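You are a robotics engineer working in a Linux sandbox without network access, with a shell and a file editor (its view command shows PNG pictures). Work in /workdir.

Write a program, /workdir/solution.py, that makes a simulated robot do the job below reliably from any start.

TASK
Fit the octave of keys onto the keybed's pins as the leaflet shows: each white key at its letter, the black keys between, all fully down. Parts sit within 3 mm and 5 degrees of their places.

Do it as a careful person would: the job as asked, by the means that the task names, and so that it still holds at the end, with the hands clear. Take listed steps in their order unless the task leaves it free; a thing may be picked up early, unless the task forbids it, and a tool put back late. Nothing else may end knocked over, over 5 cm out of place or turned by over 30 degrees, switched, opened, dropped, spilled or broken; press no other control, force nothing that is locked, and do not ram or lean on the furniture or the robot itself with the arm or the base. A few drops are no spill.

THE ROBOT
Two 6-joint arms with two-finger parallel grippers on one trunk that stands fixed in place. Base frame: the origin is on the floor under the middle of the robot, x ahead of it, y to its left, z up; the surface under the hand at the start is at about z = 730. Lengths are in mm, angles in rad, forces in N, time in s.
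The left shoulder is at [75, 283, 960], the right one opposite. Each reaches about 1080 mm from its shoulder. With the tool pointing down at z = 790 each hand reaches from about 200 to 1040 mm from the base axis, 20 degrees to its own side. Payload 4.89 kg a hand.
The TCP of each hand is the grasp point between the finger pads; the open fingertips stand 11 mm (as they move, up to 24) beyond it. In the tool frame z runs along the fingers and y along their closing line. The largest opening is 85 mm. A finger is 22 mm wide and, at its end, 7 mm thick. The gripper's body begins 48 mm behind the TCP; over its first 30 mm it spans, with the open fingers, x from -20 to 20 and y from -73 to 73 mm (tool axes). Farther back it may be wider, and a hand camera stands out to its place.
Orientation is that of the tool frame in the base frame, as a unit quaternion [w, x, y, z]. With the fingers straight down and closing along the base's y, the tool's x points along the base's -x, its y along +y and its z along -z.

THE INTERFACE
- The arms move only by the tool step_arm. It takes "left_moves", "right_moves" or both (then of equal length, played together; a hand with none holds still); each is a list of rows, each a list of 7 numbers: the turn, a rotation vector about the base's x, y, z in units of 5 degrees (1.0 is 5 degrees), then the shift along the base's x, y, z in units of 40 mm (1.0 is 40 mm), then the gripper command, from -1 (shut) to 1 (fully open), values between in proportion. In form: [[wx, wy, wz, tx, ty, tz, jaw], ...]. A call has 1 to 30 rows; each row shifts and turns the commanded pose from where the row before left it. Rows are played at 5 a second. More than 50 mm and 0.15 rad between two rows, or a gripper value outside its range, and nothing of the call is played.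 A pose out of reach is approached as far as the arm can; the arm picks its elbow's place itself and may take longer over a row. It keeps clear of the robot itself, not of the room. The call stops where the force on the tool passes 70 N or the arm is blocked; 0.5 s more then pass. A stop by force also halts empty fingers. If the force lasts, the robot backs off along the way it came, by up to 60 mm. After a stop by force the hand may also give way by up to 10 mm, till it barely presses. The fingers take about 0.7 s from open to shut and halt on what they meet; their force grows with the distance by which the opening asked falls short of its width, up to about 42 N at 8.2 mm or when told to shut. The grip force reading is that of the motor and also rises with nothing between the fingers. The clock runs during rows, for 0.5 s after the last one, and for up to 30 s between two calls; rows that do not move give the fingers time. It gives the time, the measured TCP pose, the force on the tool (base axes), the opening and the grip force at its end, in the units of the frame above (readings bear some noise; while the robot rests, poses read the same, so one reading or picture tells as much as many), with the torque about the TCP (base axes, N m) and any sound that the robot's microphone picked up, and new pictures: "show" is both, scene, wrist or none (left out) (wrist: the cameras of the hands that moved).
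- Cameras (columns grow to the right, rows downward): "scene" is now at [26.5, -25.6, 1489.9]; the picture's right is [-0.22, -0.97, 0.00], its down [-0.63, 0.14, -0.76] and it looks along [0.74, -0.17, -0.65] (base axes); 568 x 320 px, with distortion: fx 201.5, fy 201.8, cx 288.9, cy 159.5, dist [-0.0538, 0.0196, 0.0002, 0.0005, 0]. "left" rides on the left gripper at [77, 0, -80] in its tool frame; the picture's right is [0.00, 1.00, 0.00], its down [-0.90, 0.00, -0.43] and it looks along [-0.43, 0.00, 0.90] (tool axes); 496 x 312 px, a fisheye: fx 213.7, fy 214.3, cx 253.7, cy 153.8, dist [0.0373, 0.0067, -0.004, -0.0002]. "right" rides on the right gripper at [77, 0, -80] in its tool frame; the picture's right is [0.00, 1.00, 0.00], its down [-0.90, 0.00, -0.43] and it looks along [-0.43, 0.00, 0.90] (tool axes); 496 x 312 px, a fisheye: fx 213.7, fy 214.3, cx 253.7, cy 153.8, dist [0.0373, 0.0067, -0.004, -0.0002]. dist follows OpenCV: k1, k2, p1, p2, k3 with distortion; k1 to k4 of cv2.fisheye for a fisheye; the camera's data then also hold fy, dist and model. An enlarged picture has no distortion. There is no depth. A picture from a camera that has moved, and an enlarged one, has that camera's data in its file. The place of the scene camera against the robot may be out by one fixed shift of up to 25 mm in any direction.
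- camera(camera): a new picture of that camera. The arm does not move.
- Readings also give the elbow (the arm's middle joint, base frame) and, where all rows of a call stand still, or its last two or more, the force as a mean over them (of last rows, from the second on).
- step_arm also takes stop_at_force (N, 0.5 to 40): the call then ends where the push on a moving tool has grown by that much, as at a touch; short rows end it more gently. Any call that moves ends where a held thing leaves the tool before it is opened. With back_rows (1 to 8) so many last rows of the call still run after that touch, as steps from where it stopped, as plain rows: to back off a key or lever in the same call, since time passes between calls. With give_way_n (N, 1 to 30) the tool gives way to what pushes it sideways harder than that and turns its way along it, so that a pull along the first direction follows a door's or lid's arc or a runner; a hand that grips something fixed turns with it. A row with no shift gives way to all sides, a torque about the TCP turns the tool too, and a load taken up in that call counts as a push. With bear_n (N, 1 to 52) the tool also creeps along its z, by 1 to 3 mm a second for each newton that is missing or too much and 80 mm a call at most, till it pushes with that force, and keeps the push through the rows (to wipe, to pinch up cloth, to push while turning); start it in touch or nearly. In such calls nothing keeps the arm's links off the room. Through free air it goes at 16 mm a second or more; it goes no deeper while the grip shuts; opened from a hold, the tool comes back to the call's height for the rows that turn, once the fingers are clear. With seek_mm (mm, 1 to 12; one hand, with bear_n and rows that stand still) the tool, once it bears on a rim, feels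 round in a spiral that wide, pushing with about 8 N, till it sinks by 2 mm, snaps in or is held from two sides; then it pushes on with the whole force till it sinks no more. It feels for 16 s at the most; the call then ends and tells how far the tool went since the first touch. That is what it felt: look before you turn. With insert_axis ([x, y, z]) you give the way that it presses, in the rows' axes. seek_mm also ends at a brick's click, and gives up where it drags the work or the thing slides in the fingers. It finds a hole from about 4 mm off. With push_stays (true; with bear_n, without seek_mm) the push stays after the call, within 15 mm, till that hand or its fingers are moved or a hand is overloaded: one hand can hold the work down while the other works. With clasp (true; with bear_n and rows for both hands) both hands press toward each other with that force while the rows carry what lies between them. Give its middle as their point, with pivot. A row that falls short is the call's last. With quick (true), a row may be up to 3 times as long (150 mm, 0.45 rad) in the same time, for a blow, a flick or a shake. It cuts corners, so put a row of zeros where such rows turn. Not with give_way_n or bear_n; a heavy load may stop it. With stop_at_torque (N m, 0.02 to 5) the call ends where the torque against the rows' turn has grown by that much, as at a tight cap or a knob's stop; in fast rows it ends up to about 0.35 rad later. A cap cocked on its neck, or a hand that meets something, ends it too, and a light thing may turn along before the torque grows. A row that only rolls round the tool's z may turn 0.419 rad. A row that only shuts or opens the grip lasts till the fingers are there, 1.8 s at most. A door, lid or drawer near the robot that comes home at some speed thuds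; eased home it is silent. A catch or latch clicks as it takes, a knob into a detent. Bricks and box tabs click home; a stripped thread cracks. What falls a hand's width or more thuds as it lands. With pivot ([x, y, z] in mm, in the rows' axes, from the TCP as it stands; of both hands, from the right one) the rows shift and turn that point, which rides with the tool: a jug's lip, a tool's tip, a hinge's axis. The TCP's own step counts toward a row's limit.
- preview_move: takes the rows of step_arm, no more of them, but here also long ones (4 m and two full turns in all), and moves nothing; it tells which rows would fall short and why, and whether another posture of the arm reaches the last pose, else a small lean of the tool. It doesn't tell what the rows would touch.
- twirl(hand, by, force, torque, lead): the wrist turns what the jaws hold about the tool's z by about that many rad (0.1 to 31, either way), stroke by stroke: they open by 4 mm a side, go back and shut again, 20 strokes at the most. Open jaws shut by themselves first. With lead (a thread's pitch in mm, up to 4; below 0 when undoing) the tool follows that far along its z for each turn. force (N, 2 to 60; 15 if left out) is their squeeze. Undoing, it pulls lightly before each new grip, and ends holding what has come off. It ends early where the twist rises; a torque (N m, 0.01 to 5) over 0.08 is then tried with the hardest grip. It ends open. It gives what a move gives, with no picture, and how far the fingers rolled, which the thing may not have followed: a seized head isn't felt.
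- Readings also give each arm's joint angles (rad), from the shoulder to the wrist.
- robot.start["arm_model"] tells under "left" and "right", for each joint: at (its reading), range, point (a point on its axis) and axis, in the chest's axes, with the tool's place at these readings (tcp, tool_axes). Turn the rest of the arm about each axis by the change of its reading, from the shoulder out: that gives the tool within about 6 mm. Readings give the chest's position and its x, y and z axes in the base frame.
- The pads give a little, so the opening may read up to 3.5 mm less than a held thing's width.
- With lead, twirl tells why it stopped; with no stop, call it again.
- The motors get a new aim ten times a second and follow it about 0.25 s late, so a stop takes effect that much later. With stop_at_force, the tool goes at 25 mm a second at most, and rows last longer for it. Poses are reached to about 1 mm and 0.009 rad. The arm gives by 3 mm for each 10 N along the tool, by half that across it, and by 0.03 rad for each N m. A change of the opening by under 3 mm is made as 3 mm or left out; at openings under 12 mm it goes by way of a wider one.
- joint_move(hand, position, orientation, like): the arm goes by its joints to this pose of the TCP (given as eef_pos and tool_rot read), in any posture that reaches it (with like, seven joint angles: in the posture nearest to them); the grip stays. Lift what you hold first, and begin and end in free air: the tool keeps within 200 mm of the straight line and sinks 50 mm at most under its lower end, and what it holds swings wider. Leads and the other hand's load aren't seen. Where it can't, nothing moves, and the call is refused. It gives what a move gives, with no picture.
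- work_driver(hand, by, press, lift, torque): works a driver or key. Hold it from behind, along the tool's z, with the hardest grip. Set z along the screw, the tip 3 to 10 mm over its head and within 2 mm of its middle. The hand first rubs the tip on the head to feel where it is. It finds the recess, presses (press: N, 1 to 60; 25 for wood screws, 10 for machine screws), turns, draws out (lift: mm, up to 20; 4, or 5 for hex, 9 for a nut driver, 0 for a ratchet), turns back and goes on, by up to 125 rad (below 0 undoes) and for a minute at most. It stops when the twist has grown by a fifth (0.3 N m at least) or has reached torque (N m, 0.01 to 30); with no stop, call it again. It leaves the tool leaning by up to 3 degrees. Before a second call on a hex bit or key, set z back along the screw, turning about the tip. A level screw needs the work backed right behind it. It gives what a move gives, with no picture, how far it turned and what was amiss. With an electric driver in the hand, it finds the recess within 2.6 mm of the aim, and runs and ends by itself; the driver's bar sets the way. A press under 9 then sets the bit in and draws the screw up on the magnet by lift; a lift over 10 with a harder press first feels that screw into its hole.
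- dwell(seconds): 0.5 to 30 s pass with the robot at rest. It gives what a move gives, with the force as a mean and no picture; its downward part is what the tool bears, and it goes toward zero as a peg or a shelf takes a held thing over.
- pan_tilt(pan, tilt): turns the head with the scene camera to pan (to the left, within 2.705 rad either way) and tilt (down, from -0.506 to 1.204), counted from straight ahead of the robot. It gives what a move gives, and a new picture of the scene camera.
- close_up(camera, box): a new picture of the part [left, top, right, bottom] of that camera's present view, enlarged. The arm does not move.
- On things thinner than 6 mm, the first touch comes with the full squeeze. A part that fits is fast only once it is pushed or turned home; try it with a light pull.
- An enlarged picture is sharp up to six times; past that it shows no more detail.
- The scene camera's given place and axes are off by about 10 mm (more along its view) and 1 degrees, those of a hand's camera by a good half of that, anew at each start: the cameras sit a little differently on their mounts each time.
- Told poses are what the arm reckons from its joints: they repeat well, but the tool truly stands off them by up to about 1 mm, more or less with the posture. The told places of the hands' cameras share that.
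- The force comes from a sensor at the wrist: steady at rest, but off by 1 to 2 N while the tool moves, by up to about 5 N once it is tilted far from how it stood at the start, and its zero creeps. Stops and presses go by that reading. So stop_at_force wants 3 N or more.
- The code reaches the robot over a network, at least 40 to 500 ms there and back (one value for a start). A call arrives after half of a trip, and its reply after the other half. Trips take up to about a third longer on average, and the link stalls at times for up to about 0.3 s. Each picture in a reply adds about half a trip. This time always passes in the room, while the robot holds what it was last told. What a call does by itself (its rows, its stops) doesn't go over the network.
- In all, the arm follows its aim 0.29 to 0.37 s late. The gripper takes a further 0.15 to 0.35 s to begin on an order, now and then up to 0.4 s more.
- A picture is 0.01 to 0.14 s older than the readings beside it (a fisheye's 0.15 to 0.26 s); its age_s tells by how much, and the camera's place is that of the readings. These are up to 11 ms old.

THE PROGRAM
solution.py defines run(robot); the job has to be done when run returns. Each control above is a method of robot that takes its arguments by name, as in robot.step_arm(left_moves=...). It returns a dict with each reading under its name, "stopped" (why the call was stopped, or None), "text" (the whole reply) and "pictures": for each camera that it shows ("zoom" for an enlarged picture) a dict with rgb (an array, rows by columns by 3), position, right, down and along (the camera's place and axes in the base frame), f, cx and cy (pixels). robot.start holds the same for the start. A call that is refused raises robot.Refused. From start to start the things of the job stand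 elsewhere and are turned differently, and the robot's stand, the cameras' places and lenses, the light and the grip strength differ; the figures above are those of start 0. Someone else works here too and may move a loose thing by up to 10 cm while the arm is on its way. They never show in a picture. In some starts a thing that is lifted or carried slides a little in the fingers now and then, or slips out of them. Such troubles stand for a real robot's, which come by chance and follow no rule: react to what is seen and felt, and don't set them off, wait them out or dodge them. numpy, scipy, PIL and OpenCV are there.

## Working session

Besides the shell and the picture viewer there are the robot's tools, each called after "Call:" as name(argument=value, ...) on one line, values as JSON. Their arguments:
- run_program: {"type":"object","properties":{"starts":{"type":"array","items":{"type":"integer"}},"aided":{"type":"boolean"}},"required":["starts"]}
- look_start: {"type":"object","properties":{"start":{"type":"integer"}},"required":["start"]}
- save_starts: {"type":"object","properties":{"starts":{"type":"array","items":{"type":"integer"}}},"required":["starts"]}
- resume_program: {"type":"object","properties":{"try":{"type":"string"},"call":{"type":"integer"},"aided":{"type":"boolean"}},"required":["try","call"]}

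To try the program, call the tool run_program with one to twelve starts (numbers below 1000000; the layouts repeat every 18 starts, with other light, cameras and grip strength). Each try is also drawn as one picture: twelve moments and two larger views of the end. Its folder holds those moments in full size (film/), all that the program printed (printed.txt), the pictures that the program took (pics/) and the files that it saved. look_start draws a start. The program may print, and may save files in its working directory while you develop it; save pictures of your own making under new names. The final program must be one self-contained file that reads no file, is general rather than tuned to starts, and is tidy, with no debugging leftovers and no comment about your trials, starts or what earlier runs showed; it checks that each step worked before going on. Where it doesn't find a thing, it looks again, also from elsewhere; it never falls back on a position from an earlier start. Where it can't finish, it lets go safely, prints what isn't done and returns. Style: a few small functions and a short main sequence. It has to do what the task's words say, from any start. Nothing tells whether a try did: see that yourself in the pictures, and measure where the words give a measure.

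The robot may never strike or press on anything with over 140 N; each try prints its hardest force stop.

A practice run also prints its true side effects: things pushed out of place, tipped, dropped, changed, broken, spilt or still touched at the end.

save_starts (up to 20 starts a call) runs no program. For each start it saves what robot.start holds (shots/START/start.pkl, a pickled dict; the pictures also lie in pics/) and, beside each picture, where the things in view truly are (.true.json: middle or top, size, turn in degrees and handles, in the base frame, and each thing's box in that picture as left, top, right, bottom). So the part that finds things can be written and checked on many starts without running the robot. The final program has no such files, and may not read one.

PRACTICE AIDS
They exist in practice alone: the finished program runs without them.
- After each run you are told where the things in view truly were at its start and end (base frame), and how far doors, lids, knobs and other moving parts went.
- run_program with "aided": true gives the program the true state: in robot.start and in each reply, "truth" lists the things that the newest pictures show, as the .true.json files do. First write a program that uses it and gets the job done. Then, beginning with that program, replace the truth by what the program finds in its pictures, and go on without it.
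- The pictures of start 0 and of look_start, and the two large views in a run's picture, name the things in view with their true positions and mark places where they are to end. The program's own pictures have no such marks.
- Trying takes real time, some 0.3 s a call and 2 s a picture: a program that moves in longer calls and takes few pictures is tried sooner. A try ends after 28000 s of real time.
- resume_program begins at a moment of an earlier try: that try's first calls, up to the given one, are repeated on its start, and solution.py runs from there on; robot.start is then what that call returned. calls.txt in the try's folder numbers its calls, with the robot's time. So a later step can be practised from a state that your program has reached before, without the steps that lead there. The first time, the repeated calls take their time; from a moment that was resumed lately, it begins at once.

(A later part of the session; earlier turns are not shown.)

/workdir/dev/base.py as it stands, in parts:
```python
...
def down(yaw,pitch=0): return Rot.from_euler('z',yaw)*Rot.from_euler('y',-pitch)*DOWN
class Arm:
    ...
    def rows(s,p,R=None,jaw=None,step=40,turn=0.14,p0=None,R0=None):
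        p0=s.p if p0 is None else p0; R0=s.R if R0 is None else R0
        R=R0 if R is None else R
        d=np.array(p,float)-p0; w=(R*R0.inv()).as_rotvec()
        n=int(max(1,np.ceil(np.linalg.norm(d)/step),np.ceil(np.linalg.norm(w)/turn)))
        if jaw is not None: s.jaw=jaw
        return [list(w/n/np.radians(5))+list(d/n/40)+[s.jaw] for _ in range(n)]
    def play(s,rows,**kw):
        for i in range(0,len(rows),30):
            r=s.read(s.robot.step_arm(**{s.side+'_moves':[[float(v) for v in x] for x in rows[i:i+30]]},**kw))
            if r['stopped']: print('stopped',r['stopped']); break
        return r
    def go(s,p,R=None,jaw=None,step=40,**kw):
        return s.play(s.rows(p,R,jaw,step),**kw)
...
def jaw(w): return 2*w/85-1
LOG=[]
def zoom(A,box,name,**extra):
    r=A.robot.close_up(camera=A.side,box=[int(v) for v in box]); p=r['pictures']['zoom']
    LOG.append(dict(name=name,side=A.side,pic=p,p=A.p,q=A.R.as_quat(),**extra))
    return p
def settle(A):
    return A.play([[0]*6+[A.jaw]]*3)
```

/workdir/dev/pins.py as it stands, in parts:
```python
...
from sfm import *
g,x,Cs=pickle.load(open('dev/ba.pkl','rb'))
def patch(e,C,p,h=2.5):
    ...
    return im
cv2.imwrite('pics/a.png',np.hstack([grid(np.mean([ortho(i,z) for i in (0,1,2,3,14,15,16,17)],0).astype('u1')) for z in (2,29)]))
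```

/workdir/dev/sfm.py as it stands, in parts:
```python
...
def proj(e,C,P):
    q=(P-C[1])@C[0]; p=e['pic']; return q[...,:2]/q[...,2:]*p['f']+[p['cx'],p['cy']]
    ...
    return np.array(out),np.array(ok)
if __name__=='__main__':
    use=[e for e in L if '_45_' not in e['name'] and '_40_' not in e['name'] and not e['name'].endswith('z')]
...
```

Call:
run_program(starts=[0])

```text
start 0: the program ran to its end; ended at 136 s after 94 calls; force stops 0; side effects: none; picture: runs/005_start0/film.png
truly, at the start (base frame, mm): keybed middle [807.0, 118.0, 746.0], turned -106.0 degrees; low c piano key middle [722.0, -82.0, 740.0], turned -88.0 degrees; white d piano key middle [780.0, 382.0, 740.0], turned -90.0 degrees; white e piano key middle [783.0, 280.0, 740.0], turned -87.0 degrees; white f piano key middle [806.0, -196.0, 740.0], turned -86.0 degrees; white g piano key middle [826.0, 434.0, 740.0], turned -98.0 degrees; white a piano key middle [800.0, -138.0, 740.0], turned -97.0 degrees; white b piano key middle [763.0, -36.0, 740.0], turned -90.0 degrees; high c piano key middle [770.0, 330.0, 740.0], turned -84.0 degrees; black piano key middle [914.0, 359.0, 746.0], turned -84.0 degrees; black piano key middle [926.0, 320.0, 746.0], turned -92.0 degrees; black piano key middle [923.0, 270.0, 746.0], turned -87.0 degrees; black piano key middle [916.0, -44.0, 746.0], turned -91.0 degrees; black piano key middle [907.0, -87.0, 746.0], turned -82.0 degrees; green jack plug middle [654.0, -340.0, 737.0], turned -90.0 degrees; green jack plug middle [654.0, -380.0, 737.0], turned -90.0 degrees
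truly, at the end (base frame, mm): keybed middle [807.0, 118.0, 746.0], turned -106.0 degrees; low c piano key middle [722.0, -82.0, 740.0], turned -88.0 degrees; white d piano key middle [780.0, 382.0, 740.0], turned -90.0 degrees; white e piano key middle [782.0, 289.0, 740.0], turned -87.0 degrees; white f piano key middle [806.0, -196.0, 740.0], turned -86.0 degrees; white g piano key middle [826.0, 434.0, 740.0], turned -98.0 degrees; white a piano key middle [800.0, -138.0, 740.0], turned -97.0 degrees; white b piano key middle [763.0, -36.0, 740.0], turned -90.0 degrees; high c piano key middle [770.0, 330.0, 740.0], turned -84.0 degrees; black piano key middle [914.0, 359.0, 746.0], turned -84.0 degrees; black piano key middle [926.0, 320.0, 746.0], turned -92.0 degrees; black piano key middle [924.0, 270.0, 746.0], turned -87.0 degrees; black piano key middle [916.0, -44.0, 746.0], turned -91.0 degrees; black piano key middle [907.0, -87.0, 746.0], turned -82.0 degrees; keybed leaflet middle [1082.0, 75.0, 863.0], turned -90.0 degrees; red knob middle [873.0, 495.0, 738.0], turned 90.0 degrees
stopped stopped in row 13 (right hand): the force on the tool changed by as much as was asked; the commanded pose now lies on the row's line, as far along as the tool got
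30 [ 600.6 -199.4  753.7] 29.7 [-0.3, 0.1, 1.5] stopped in row 13 (right hand): the force on the tool changed by as much as was asked; the commanded pose now lies on the row's line, as far along as the tool got
stopped stopped in row 13 (right hand): the force on the tool changed by as much as was asked; the commanded pose now lies on the row's line, as far along as the tool got
20 [ 600.1 -200.   754.4] 19.6 [-0.1, 0.4, 1.4] stopped in row 13 (right hand): the force on the tool changed by as much as was asked; the commanded pose now lies on the row's line, as far along as the tool got
stopped stopped in row 13 (right hand): the force on the tool changed by as much as was asked; the commanded pose now lies on the row's line, as far along as the tool got
0 [ 599.6 -199.9  754.1] 0.0 [0.0, 0.1, 0.9] stopped in row 13 (right hand): the force on the tool changed by as much as was asked; the commanded pose now lies on the row's line, as far along as the tool got
E 13.6 41.7
b 11.2 41.8
```

```bash
cd /workdir; cat > dev/keys0.py <<'EOF'
import sys; sys.path.insert(0,'dev')
from sfm import *
g,x,_=pickle.load(open('dev/ba.pkl','rb'))
K=pickle.load(open('runs/005_start0/log.pkl','rb'))
def wc(e):
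    h=x[4:10] if e['side']=='left' else x[10:16]
    Q=Rot.from_quat(e['q']); tt=e['p']+Q.apply([77.2,0,-80]); Rt=Q*Rot.from_euler('xyz',[-25.5,0,90],degrees=True)
    return (Rt*Rot.from_rotvec(h[3:]/150)).as_matrix(),tt+Rt.apply(h[:3])
def plane(e,o,a,b,A,B,S=5):
    u,v=np.meshgrid(np.arange(A,-A,-1/S),np.arange(B,-B,-1/S),indexing='ij')
    X=proj(e,wc(e),np.array(o)+u[...,None]*a+v[...,None]*b).astype('f4')
    return cv2.remap(e['pic']['rgb'],X[...,0],X[...,1],cv2.INTER_CUBIC)[:,:,::-1].copy()
def grid(im,A,B,S=5):
    im=im.copy()
    for k in range(-120,121,10):
        cv2.line(im,(0,(A-k)*S),(8,(A-k)*S),(0,255,255));cv2.putText(im,str(k),(10,(A-k)*S+4),0,.35,(0,255,255))
        cv2.line(im,((B-k)*S,0),((B-k)*S,8),(0,255,255));cv2.putText(im,str(k),((B-k)*S-10,20),0,.35,(0,255,255))
    return im
def cross(p):
    gr=gaussian_filter1d(p,1,order=1); o=[]
    for s in (1,-1):
        i=(s*gr).argmax(); o.append(i+(gr[i-1]-gr[i+1])/(2*(gr[i-1]-2*gr[i]+gr[i+1])))
    return np.array(o)
if __name__=='__main__':
  ims=[]
  for e in K[:9]:
    X,Y,a=e['true']; h=np.radians(a+90); d=np.array([np.cos(h),np.sin(h),0]); n=np.array([-d[1],d[0],0])
    im=plane(e,[X,Y,750 if len(e['name'])==1 else 761.5],d,n,80,20); ims.append(grid(im,80,20))
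    if len(e['name'])>1: continue
    b=im[:,:,0].astype(float)
    us=np.r_[-66,-64,-62,-38:-24:2]; H=np.array([20-cross(b[(80-u)*5-3:(80-u)*5+4].mean(0))/5 for u in us]); ph=np.polyfit(us,H,1)
    ut=np.arange(-12,66,3); T=np.array([20-cross(b[(80-u)*5-3:(80-u)*5+4].mean(0))/5 for u in ut]); pt=np.polyfit(ut,T,1)
    sl=pt[0].mean(); Hh=(H-sl*us[:,None]).mean(0); Tt=(T-sl*ut[:,None]).mean(0); c=Hh.mean()
    k=int((20-Tt.mean()-sl*70)*5); top=80-cross(b[:100,k-10:k+10].mean(1))[0]/5
    k=int((20-c+sl*70)*5); bot=80-(720+cross(b[720:,k-20:k+20].mean(1))[1])/5
    k=int((20-c+sl*20+(9 if Tt[1]-c>-9.5 else -9))*5); sh=80-(460+cross(b[460:540,k-3:k+4].mean(1))[0])/5 if e['name']!='H' else 0
    print(e['name'],'head',Hh-c,'tail',Tt-c,'w %.2f c %.2f'%(Tt[0]-Tt[1],Tt.mean()-c),'len %.2f head %.2f'%(top-bot,sh-bot),'centre %.2f %.2f yaw %.2f'%((top+bot)/2,c,np.degrees(sl)))
  cv2.imwrite('pics/a.png',np.hstack(ims))
  ims=[e['pic']['rgb'][:,:,::-1] for e in K[9:]]; print([(e['name'],i.shape) for e,i in zip(K[9:],ims)])
  ims=[cv2.resize(i,(496,496)) for i in ims]
  cv2.imwrite('pics/b.png',np.vstack([np.hstack(ims[:3]),np.hstack([ims[4],ims[5],ims[6]])]))
EOF
python3 dev/keys0.py
```

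```text
/workdir/dev/keys0.py:22: RuntimeWarning: invalid value encountered in scalar divide
  i=(s*gr).argmax(); o.append(i+(gr[i-1]-gr[i+1])/(2*(gr[i-1]-2*gr[i]+gr[i+1])))
Traceback (most recent call last):
  File "/workdir/dev/keys0.py", line 34, in <module>
    k=int((20-Tt.mean()-sl*70)*5); top=80-cross(b[:100,k-10:k+10].mean(1))[0]/5
ValueError: cannot convert float NaN to integer
```

View /workdir/pics/a.png

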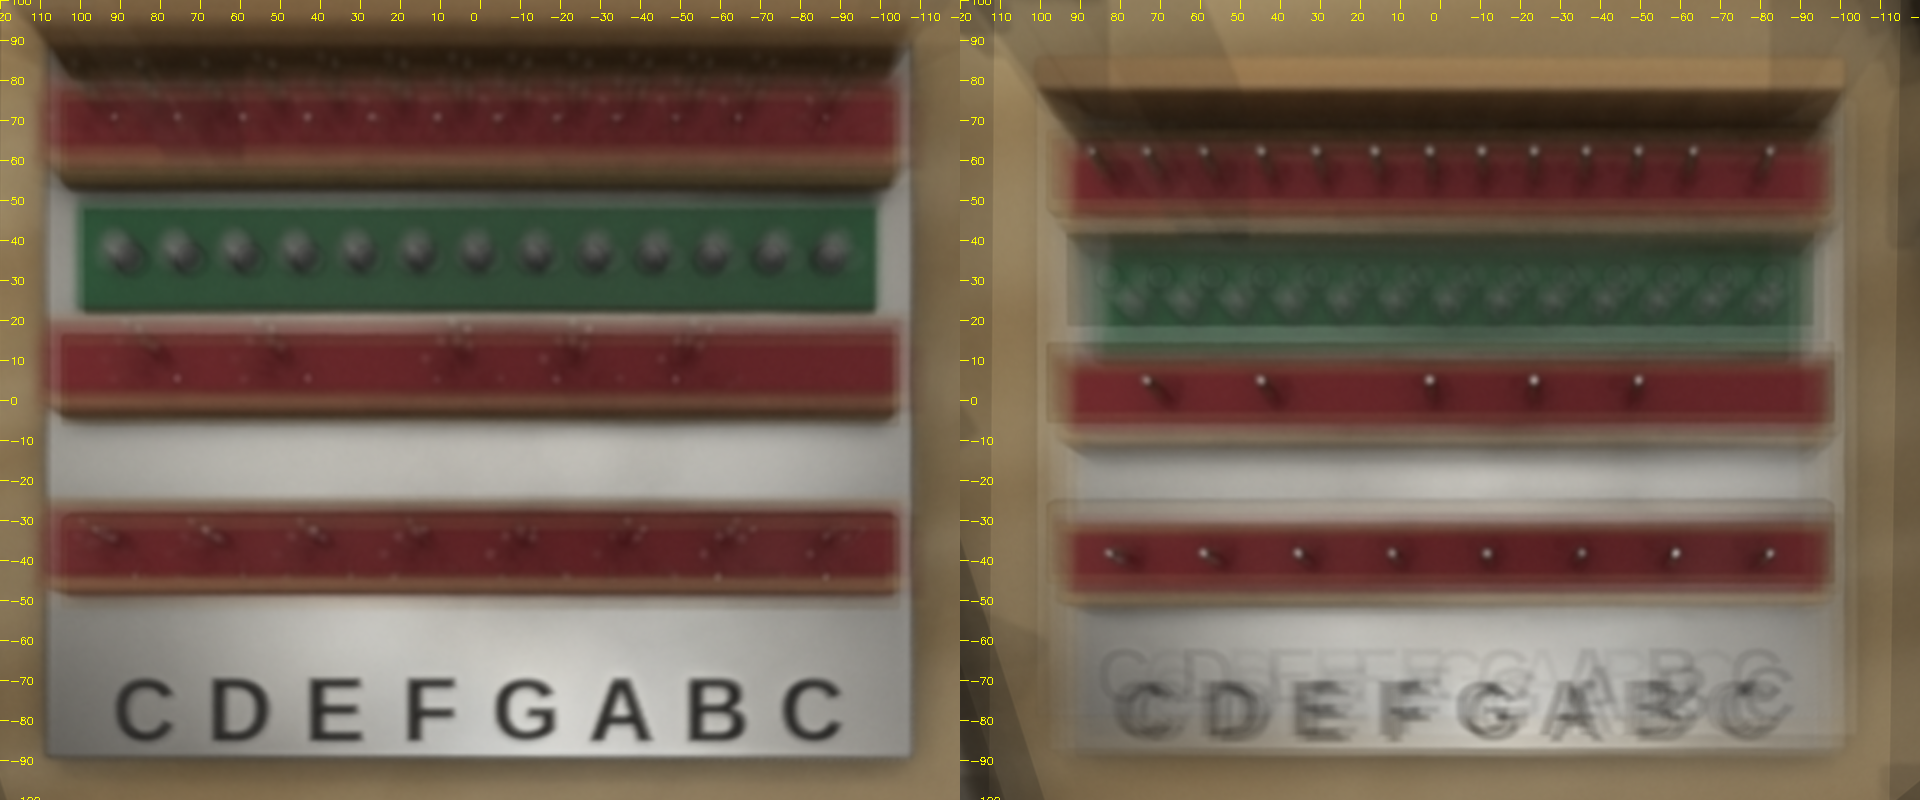

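View /workdir/pics/b.png

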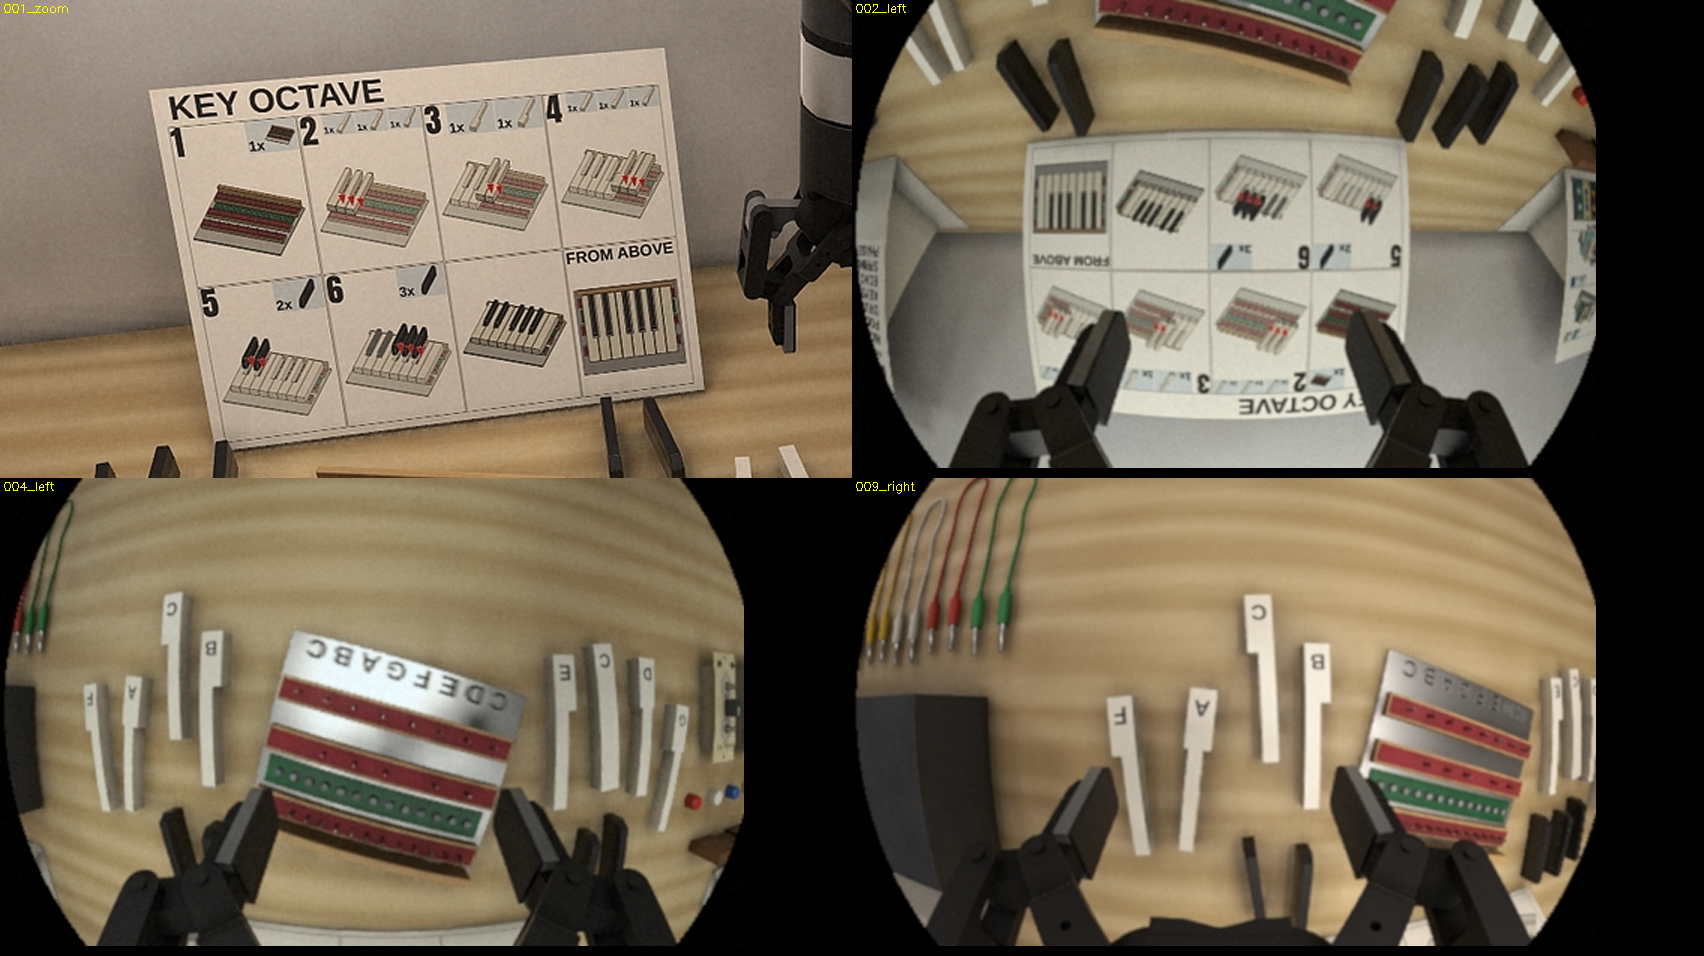

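```bash
cd /workdir; rm pics/a.png pics/b.png; sed -i 's/ut=np.arange(-12,66,3)/ut=np.arange(-12,50,3)/' dev/keys0.py; python3 dev/keys0.py 2>&1 | tail -12; ls pics
```

```text
/workdir/dev/keys0.py:22: RuntimeWarning: invalid value encountered in scalar divide
  i=(s*gr).argmax(); o.append(i+(gr[i-1]-gr[i+1])/(2*(gr[i-1]-2*gr[i]+gr[i+1])))
C head [ 11.16 -11.16] tail [11.15 -2.37] w 13.53 c 4.39 len nan head 49.88 centre nan -0.36 yaw 0.21
Traceback (most recent call last):
  File "/workdir/dev/keys0.py", line 34, in <module>
    k=int((20-Tt.mean()-sl*70)*5); top=80-cross(b[:100,k-10:k+10].mean(1))[0]/5
ValueError: cannot convert float NaN to integer
m_scene0.png
m_scene1.png
```

```bash
cd /workdir; sed -i 's/ut=np.arange(-12,50,3)/ut=np.arange(-12,34,3)/' dev/keys0.py; python3 dev/keys0.py 2>&1 | tail -12; ls pics
```

```text
/workdir/dev/keys0.py:22: RuntimeWarning: invalid value encountered in scalar divide
  i=(s*gr).argmax(); o.append(i+(gr[i-1]-gr[i+1])/(2*(gr[i-1]-2*gr[i]+gr[i+1])))
C head [ 11.16 -11.16] tail [11.15 -2.4 ] w 13.55 c 4.38 len nan head 49.88 centre nan -0.34 yaw 0.23
D head [ 11.16 -11.16] tail [ 7.31 -7.42] w 14.74 c -0.06 len nan head 49.95 centre nan 0.71 yaw 0.32
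E head [ 11.14 -11.14] tail [  2.37 -11.17] w 13.54 c -4.40 len nan head 49.93 centre nan 0.37 yaw -0.30
F head [ 11.15 -11.15] tail [11.18 -2.36] w 13.54 c 4.41 len nan head 49.86 centre nan -0.15 yaw 0.33
G head [ 11.18 -11.18] tail [ 7.36 -4.89] w 12.24 c 1.23 len nan head 49.82 centre nan -0.18 yaw 0.31
A head [ 11.14 -11.14] tail [ 4.91 -7.33] w 12.23 c -1.21 len nan head 49.74 centre nan -0.04 yaw -0.00
B head [ 11.15 -11.15] tail [  2.5  -11.07] w 13.57 c -4.28 len nan head 49.82 centre nan 0.21 yaw -0.19
H head [ 11.16 -11.16] tail [ 11.16 -11.22] w 22.38 c -0.03 len nan head 70.38 centre nan -0.27 yaw 0.04
[('b1_90_30', (496, 496, 3)), ('b1_-90_30', (496, 496, 3)), ('b1_0_35', (496, 496, 3)), ('heldE', (496, 496, 3)), ('underE', (496, 496, 3)), ('heldb', (496, 496, 3)), ('underb', (496, 496, 3))]
a.png
b.png
m_scene0.png
m_scene1.png
```

View /workdir/pics/a.png

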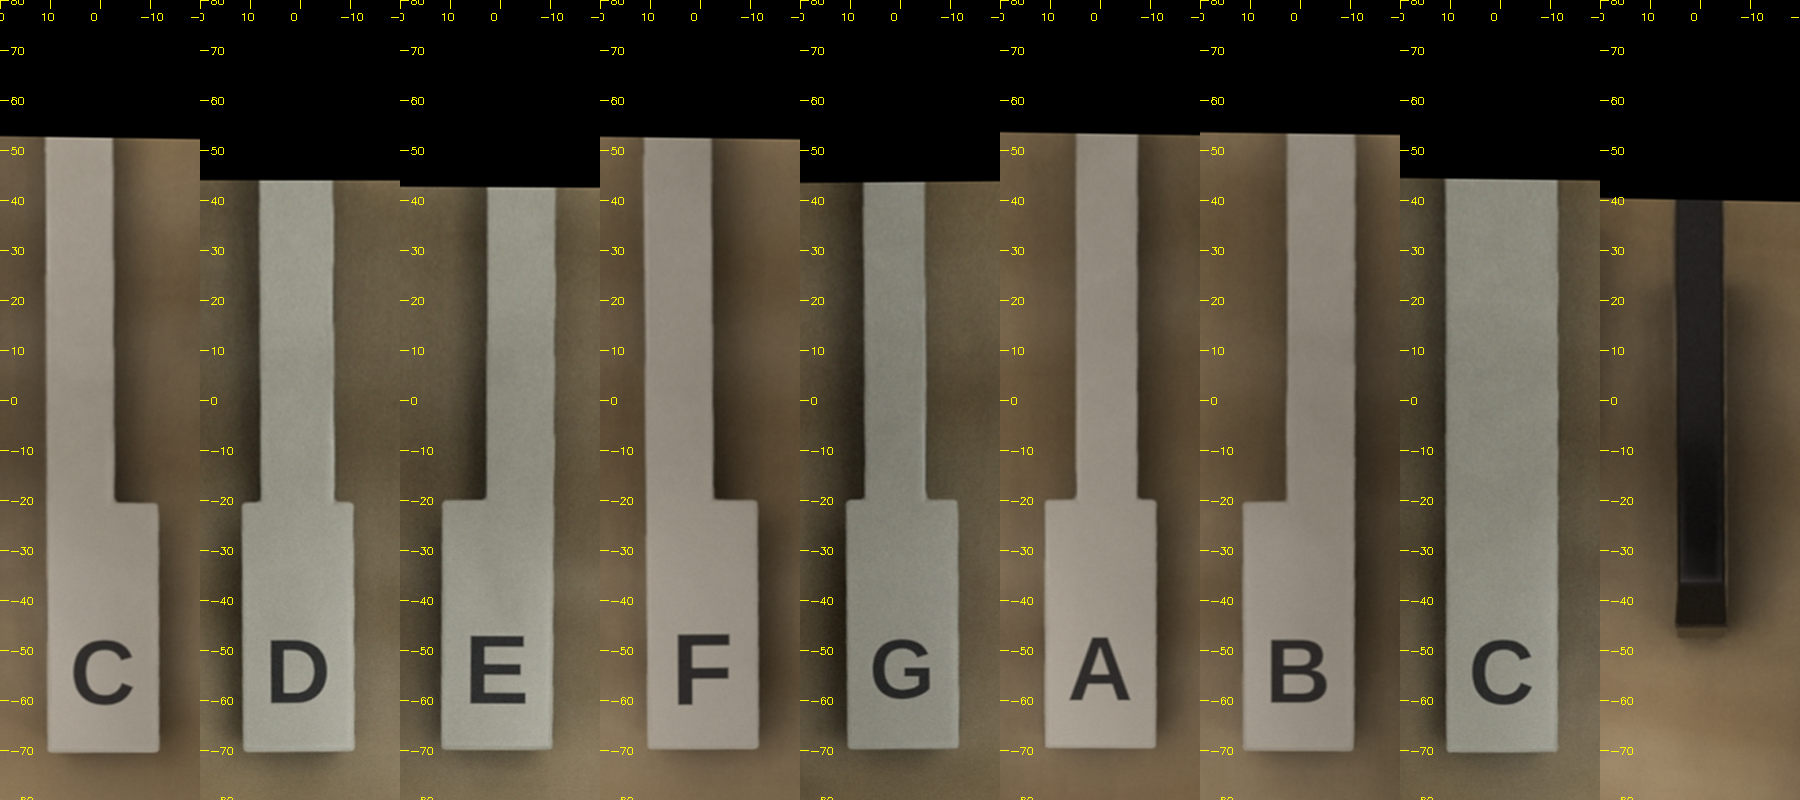

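View /workdir/pics/b.png

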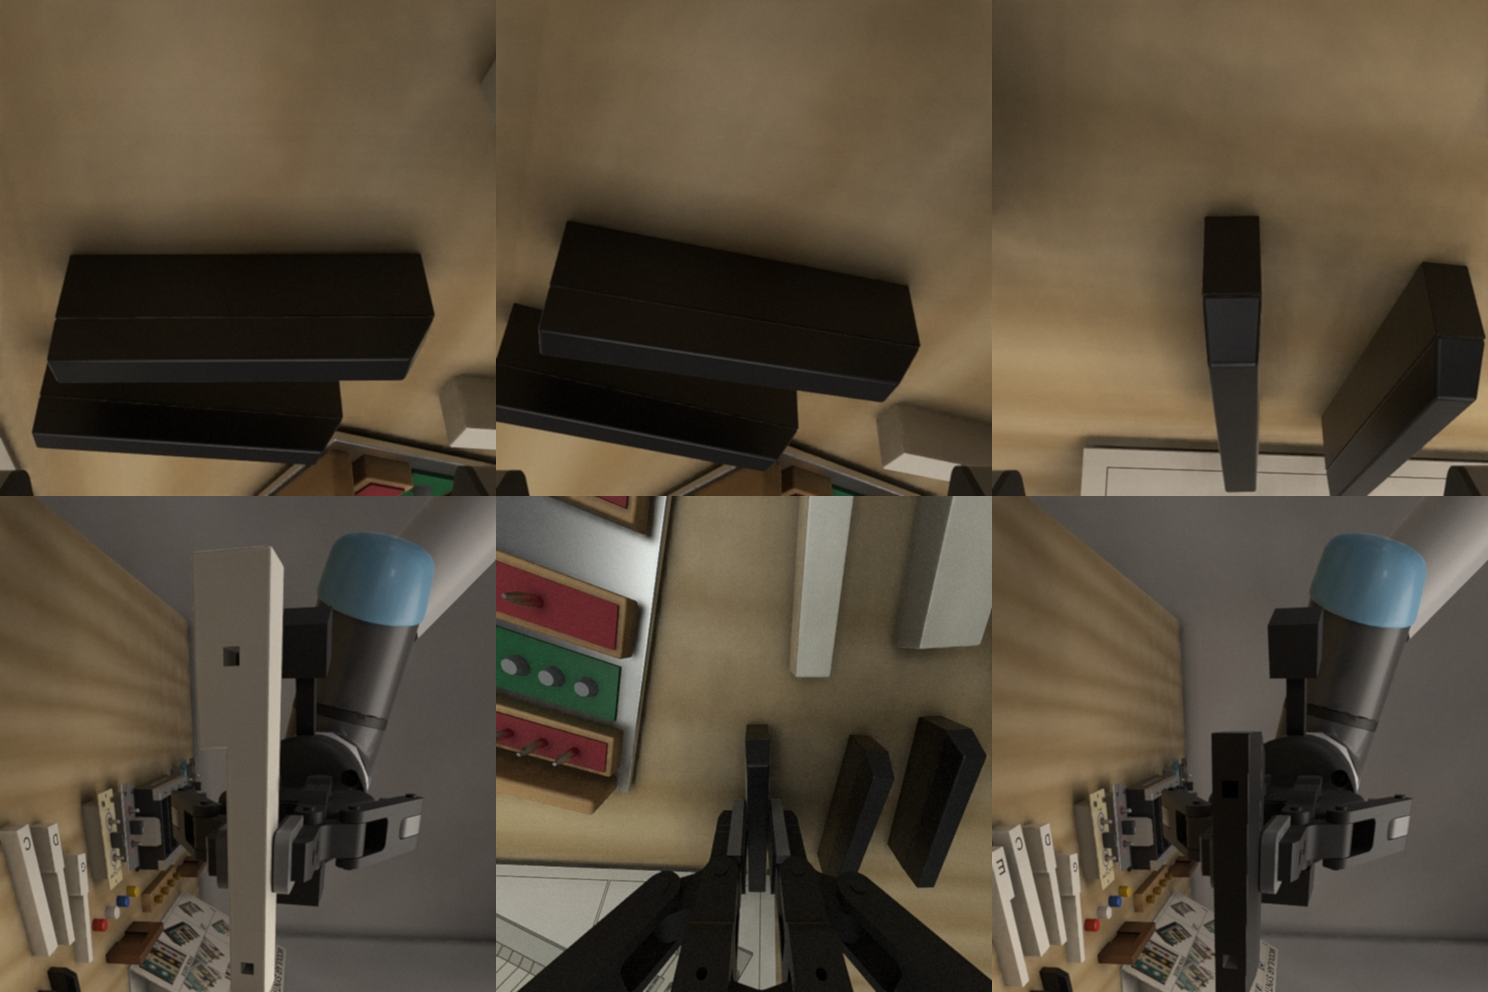

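```bash
cd /workdir; cat > dev/keys1.py <<'EOF'
import sys; sys.path.insert(0,'dev')
from keys0 import *
for e in K[8:12]: print(e['name'],e['p'],np.degrees((Rot.from_quat(e['q'])*Rot.from_quat([0,1,0,0]).inv()).as_euler('ZYX')))
ims=[]
for i,dz,off,u0 in ((13,32.3,4.4,-17),(15,42.3,0,0)):
    e=K[i]; Q=Rot.from_quat(e['lq']); print(K[i-1]['p'])
    ims.append(grid(plane(e,e['lp']+Q.apply([-u0,off,K[i-1]['p'][2]-730]),Q.apply([-1,0,0]),Q.apply([0,1,0]),80,20),80,20))
X,Y,a=K[9]['true']; h=np.radians(a+90); d=np.array([np.cos(h),np.sin(h),0]); n=np.array([-d[1],d[0],0])
ims.append(grid(plane(K[9],np.array([X,Y,750])-n*5.6,d,np.array([0,0,1.]),80,30),80,30))
ims.append(grid(plane(K[11],np.array([X,Y,761.5]),d,n,80,20),80,20))
ims.append(grid(plane(K[11],np.array([X,Y,750]),d,n,80,20),80,20))
m=np.hstack(ims); m=(255*(m/255.)**.55).astype('u1')
cv2.imwrite('pics/a.png',m)
EOF
python3 dev/keys1.py; sed -n 25,45p runs/005_start0/calls.txt | tr '\n' ';'
```

```text
b1_0_0 [919.8 -86.2 819.8] [ 7.8  -0.46  0.08]
b1_90_30 [907.  -86.8 799.8] [ 98.55 -30.33  -0.22]
b1_-90_30 [906.7 -86.6 799.2] [113.64 -30.06  -0.87]
b1_0_35 [886.7 -89.6 790.1] [  7.89 -35.03   0.16]
[800.3 284.7 761.9]
[922.5 269.8 772.5]
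25 28.6 s step_arm;26 29.7 s step_arm;27 30.9 s step_arm;28 32.3 s step_arm;29 32.5 s close_up;30 33.6 s step_arm;31 36.8 s step_arm;32 38.0 s step_arm;33 39.3 s step_arm;34 39.5 s close_up;35 40.8 s step_arm;36 42.2 s step_arm;37 43.3 s step_arm;38 44.7 s step_arm;39 44.9 s close_up;40 46.3 s step_arm;41 49.9 s step_arm;42 51.0 s step_arm;43 52.4 s step_arm;44 52.6 s close_up;45 53.9 s step_arm;
```

View /workdir/pics/a.png

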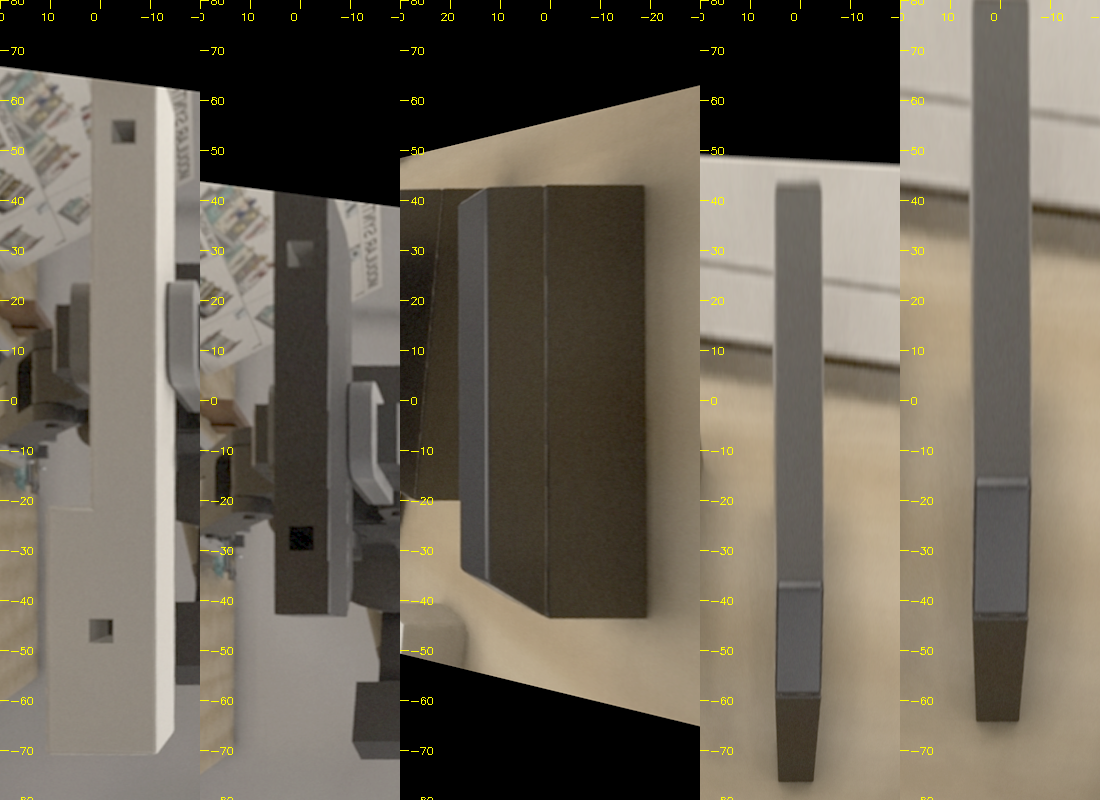

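```bash
cd /workdir
cat dev/base.py > solution.py; cat >> solution.py <<'EOF'
def fine(A,p,R):
    for i in range(4):
        A.play(A.rows(p,R)+[[0]*6+[A.jaw]]*1)
        e=A.p-p; w=(A.R*R.inv()).as_rotvec()
        print('   err',e.round(2),np.degrees(w).round(2))
        if np.linalg.norm(e)<.25 and np.linalg.norm(w)<.003: break
def F(A): return A.r[A.side+'_ft_force']
def run(robot):
    L=Arm(robot,'left'); R=Arm(robot,'right')
    hb=np.radians(-15.73); B=Rot.from_euler('z',hb); cb=np.array([807.39,118.03,730])+B.apply([-.2,0,0])
    jobs=[(L,'D',(780,382,-89.68),(-.3,.71),(7,58.75),0,0,14.7,20,8,0),(L,'E',(783,280,-87.3),(.1,.37),(7,35.25),-4.4,0,13.5,20,8,0.9),
          (R,'F',(806,-196,-85.67),(.1,-.15),(7,11.75),4.4,20,13.5,20,9,0),(L,'b',(923,270,-87),(0,0),(33.5,44.6),0,0,11.2,31.5,10,0)]
    for A,n,(x,y,a),(du,dv),seat,off,tilt,w,H,depth,bias in jobs:
        h=np.radians(a+90); K=Rot.from_euler('z',h); t=np.radians(tilt)
        g=np.array([0,off,H-depth+11*np.sin(t)+24*np.cos(t)])
        p=np.array([x,y,730.])+K.apply(g+[du,dv,0])
        A.go(p+[0,0,60],down(h,t),jaw(w+14)); A.go(p+[0,0,10]); fine(A,p,down(h,t))
        A.go(A.p,None,-1); settle(A); print(n,'gap',A.r[A.side+'_finger_gap'],A.p-p,F(A))
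        A.go(p+[0,0,70],step=20); print(' carried',F(A))
        q=cb+B.apply(g+[seat[0],seat[1]+bias,19])
        A.go(q+[0,0,50],down(hb,t)); settle(A); zoom(A,[100,0,400,300],'hover'+n); fine(A,q+[0,0,16],down(hb,t))
        zoom(A,[100,0,400,300],'near'+n)
        for k in range(4):
            r=A.play([[0,0,0,0,0,-1/40,-1]]*(2 if k else 4)+[[0]*6+[-1]]*2,stop_at_force=8); print('  down',(A.p-q).round(2),r[A.side+'_mean force'] if A.side+'_mean force' in r else F(A),r[A.side+'_ft_torque'])
            if r['stopped'] or A.p[2]-q[2]<depth+.8: break
        r=A.go(A.p,None,jaw(w+7)); print([l for l in r['text'].split('\n') if 'sound' in l or 'hear' in l]); settle(A)
        A.go(A.p+[0,0,25],step=15); settle(A); zoom(A,[100,0,400,300],'after'+n)
        A.go(A.p,None,-1); r=A.go(q+[0,0,depth-4],step=2,stop_at_force=12); print('  press',(A.p-q-[0,0,depth]).round(2),F(A),r['text'][-200:] if 0 else '')
        A.go(A.p+[0,0,70],step=20); A.go([600,350 if A is L else -300,900],down(0))
    pickle.dump(LOG,open('log.pkl','wb'))
EOF
```

```text
(no output)
```

Call:
run_program(starts=[0])

```text
start 0: the program ran to its end; ended at 169 s after 116 calls; force stops 0; side effects: none; picture: runs/006_start0/film.png
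truly, at the start (base frame, mm): keybed middle [807.0, 118.0, 746.0], turned -106.0 degrees; low c piano key middle [722.0, -82.0, 740.0], turned -88.0 degrees; white d piano key middle [780.0, 382.0, 740.0], turned -90.0 degrees; white e piano key middle [783.0, 280.0, 740.0], turned -87.0 degrees; white f piano key middle [806.0, -196.0, 740.0], turned -86.0 degrees; white g piano key middle [826.0, 434.0, 740.0], turned -98.0 degrees; white a piano key middle [800.0, -138.0, 740.0], turned -97.0 degrees; white b piano key middle [763.0, -36.0, 740.0], turned -90.0 degrees; high c piano key middle [770.0, 330.0, 740.0], turned -84.0 degrees; black piano key middle [914.0, 359.0, 746.0], turned -84.0 degrees; black piano key middle [926.0, 320.0, 746.0], turned -92.0 degrees; black piano key middle [923.0, 270.0, 746.0], turned -87.0 degrees; black piano key middle [916.0, -44.0, 746.0], turned -91.0 degrees; black piano key middle [907.0, -87.0, 746.0], turned -82.0 degrees; green jack plug middle [654.0, -340.0, 737.0], turned -90.0 degrees; green jack plug middle [654.0, -380.0, 737.0], turned -90.0 degrees
truly, at the end (base frame, mm): keybed middle [807.0, 118.0, 746.0], turned -106.0 degrees; low c piano key middle [722.0, -82.0, 740.0], turned -88.0 degrees; white d piano key middle [830.0, 173.0, 759.0], turned -106.0 degrees; white e piano key middle [824.0, 151.0, 759.0], turned -106.0 degrees; white f piano key middle [817.0, 127.0, 759.0], turned -106.0 degrees; white g piano key middle [826.0, 434.0, 740.0], turned -98.0 degrees; white a piano key middle [800.0, -138.0, 740.0], turned -97.0 degrees; white b piano key middle [763.0, -36.0, 740.0], turned -90.0 degrees; high c piano key middle [770.0, 330.0, 740.0], turned -84.0 degrees; black piano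 key middle [914.0, 359.0, 746.0], turned -84.0 degrees; black piano key middle [926.0, 320.0, 746.0], turned -92.0 degrees; black piano key middle [851.0, 152.0, 765.0], turned -106.0 degrees; black piano key middle [916.0, -44.0, 746.0], turned -91.0 degrees; black piano key middle [907.0, -87.0, 746.0], turned -82.0 degrees; green jack plug middle [654.0, -340.0, 737.0], turned -90.0 degrees; green jack plug middle [654.0, -380.0, 737.0], turned -90.0 degrees
3 -0.1  -0.14]
   err [-0.06  0.46  0.1 ] [-0.13 -0.1  -0.14]
   err [-0.36 -0.64  0.1 ] [-0.13 -0.1  -0.14]
   err [ 0.94  0.16 -0.1 ] [ 0.06  0.45 -0.14]
  down [ 0.74  0.36 12.2 ] [0.25, -0.2, 0.36] [0.05, 0.01, 0.01]
  down [ 0.74  0.26 10.3 ] [-0.02, -0.17, 0.61] [0.04, -0.02, 0.02]
  down [0.84 0.36 8.1 ] [-0.02, -0.4, 0.55] [0.07, -0.01, 0.01]
[]
  press [-0.06  0.46  0.1 ] [-1.4, 0.5, 10.1] 
   err [ 0.11 -0.48  0.2 ] [-0.35  0.11 -0.06]
   err [0.21 0.32 0.1 ] [ 0.23  0.01 -0.06]
   err [0.21 0.22 0.1 ] [ 0.23  0.01 -0.06]
   err [-0.89 -0.38 -0.2 ] [-0.35  0.11 -0.06]
E gap 13.6 [-0.88972798 -0.27918445 -0.2       ] [-0.2, 0.4, 0.1]
 carried [-0.3, 0.3, -0.8]
   err [-0.14 -0.05  0.2 ] [-0.36 -0.07  0.22]
   err [-0.24 -0.15  0.1 ] [ 0.08 -0.24 -0.25]
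   err [-0.14 -0.15 -0.1 ] [ 0.26  0.2  -0.25]
   err [-0.24 -0.05  0.  ] [-0.36 -0.07  0.22]
  down [ 0.16 -0.05 12.2 ] [-0.45, -0.27, 0.71] [0.03, -0.07, 0.01]
  down [ 0.16  0.05 11.4 ] [-1.79, -0.14, 4.07] [0.07, -0.15, 0.0]
  down [ 0.06  0.15 11.2 ] [-3.16, 0.24, 6.83] [0.05, -0.23, 0.0]
  down [-0.04  0.05 11.  ] [-4.27, 0.54, 10.6] [0.06, -0.32, 0.02]
[]
  press [ 0.46 -0.05 -0.2 ] [-1.7, 0.4, 6.3] 
   err [ 0.02 -0.15 -0.21] [ 0.28 -0.05  0.03]
   err [ 0.12  0.15 -0.11] [-0.19  0.05  0.06]
   err [ 0.02 -0.15 -0.21] [0.26 0.07 0.14]
   err [ 0.02  0.15 -0.21] [-0.23  0.05 -0.41]
F gap 13.6 [ 0.021164    0.15458053 -0.21484448] [0.4, 0.0, 0.4]
 carried [-0.1, 0.3, -0.1]
   err [0.59 0.27 0.39] [0.09 0.11 0.1 ]
   err [-0.11  0.37 -0.11] [0.1  0.22 0.1 ]
   err [-0.31 -0.83 -0.31] [-0.09 -0.34  0.08]
   err [0.09 0.27 0.09] [ 0.07  0.21 -0.38]
  down [ 0.29  0.57 12.29] [-0.48, -0.14, 0.12] [0.01, -0.03, 0.02]
  down [ 0.49  0.47 10.19] [-0.23, -0.17, 0.25] [0.01, 0.01, 0.03]
  down [0.69 0.47 9.19] [-0.3, -0.46, 2.48] [0.04, -0.02, 0.03]
[]
  press [ 0.19  0.17 -0.11] [-1.8, -0.8, 7.5] 
   err [-0.4  0.2 -0.4] [-0.12  0.11  0.09]
   err [-0.3  0.1 -0.2] [-0.12  0.11  0.09]
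   err [0.7 0.  0.7] [0.34 0.01 0.09]
   err [-0.1  0.1  0. ] [-0.12  0.11  0.09]
b gap 10.8 [-0.1  0.1 -0.1] [-0.1, -0.6, 0.9]
 carried [-0.3, -0.2, -0.1]
   err [-0.53 -0.23 -0.1 ] [ 0.05 -0.47 -0.01]
   err [ 0.77  0.57 -0.1 ] [-0.32  0.16 -0.14]
   err [-0.13 -0.43 -0.2 ] [ 0.13  0.1  -0.01]
   err [-0.33 -0.43  0.7 ] [ 0.13  0.1  -0.01]
  down [-0.33 -0.63 12.6 ] [-0.27, -0.37, 0.54] [0.09, -0.05, 0.0]
  down [-0.03 -0.73 10.7 ] [0.32, 0.33, 0.34] [-0.01, 0.03, 0.01]
[]
  press [ 0.27 -0.03 -0.1 ] [-2.1, -0.2, 9.0]
```

```bash
cd /workdir; cat dev/base.py > solution.py; cat >> solution.py <<'EOF'
def run(robot):
    A=Arm(robot,'left'); rng=np.random.default_rng(0)
    cp,cR=A.p.copy(),A.R
    def go(way,still=2,**kw):
        nonlocal cp,cR
        rows=[]
        for p,R,step in way:
            rows+=A.rows(p,R,p0=cp,R0=cR,step=step); cp,cR=np.array(p,float),R
        A.play(rows+[[0]*6+[1]]*still,**kw)
        return np.r_[A.p-cp,np.degrees((A.R*cR.inv()).as_rotvec())]
    np.set_printoptions(precision=2,suppress=True)
    out={}
    for k in range(10):
        p=np.array([800,120,860])+rng.uniform(-60,60,3)*[1,1,.2]; R=down(rng.uniform(-.5,.5))
        for name,way in dict(slow=[(p+[0,0,30],R,40),(p,R,3)],fast=[(p+[0,0,30],R,40),(p,R,15)],
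                diag=[(p+[-5,5,10],Rot.from_rotvec([.03,.03,.03])*R,40)]*3+[(p,R,40)]).items():
            go([(p+[-20,60,40],down(0),40)],0)
            out.setdefault(name,[]).append(go(way))
            if name=='diag':
                out.setdefault('wait',[]).append(go([],8))
                out.setdefault('then down',[]).append(go([(p-[0,0,8],R,2)],stop_at_force=10))
    for n,v in out.items():
        v=np.array(v); print(n,'mean',v.mean(0),'sd',v.std(0)); print(v[:5])
    go([(p,R,40)])
    for d in ([0,.25,0],[.25,0,0]):
        print([go([(cp+d,R,40)],1)[:2].round(1).tolist() for i in range(10)])
EOF
```

```text
(no output)
```

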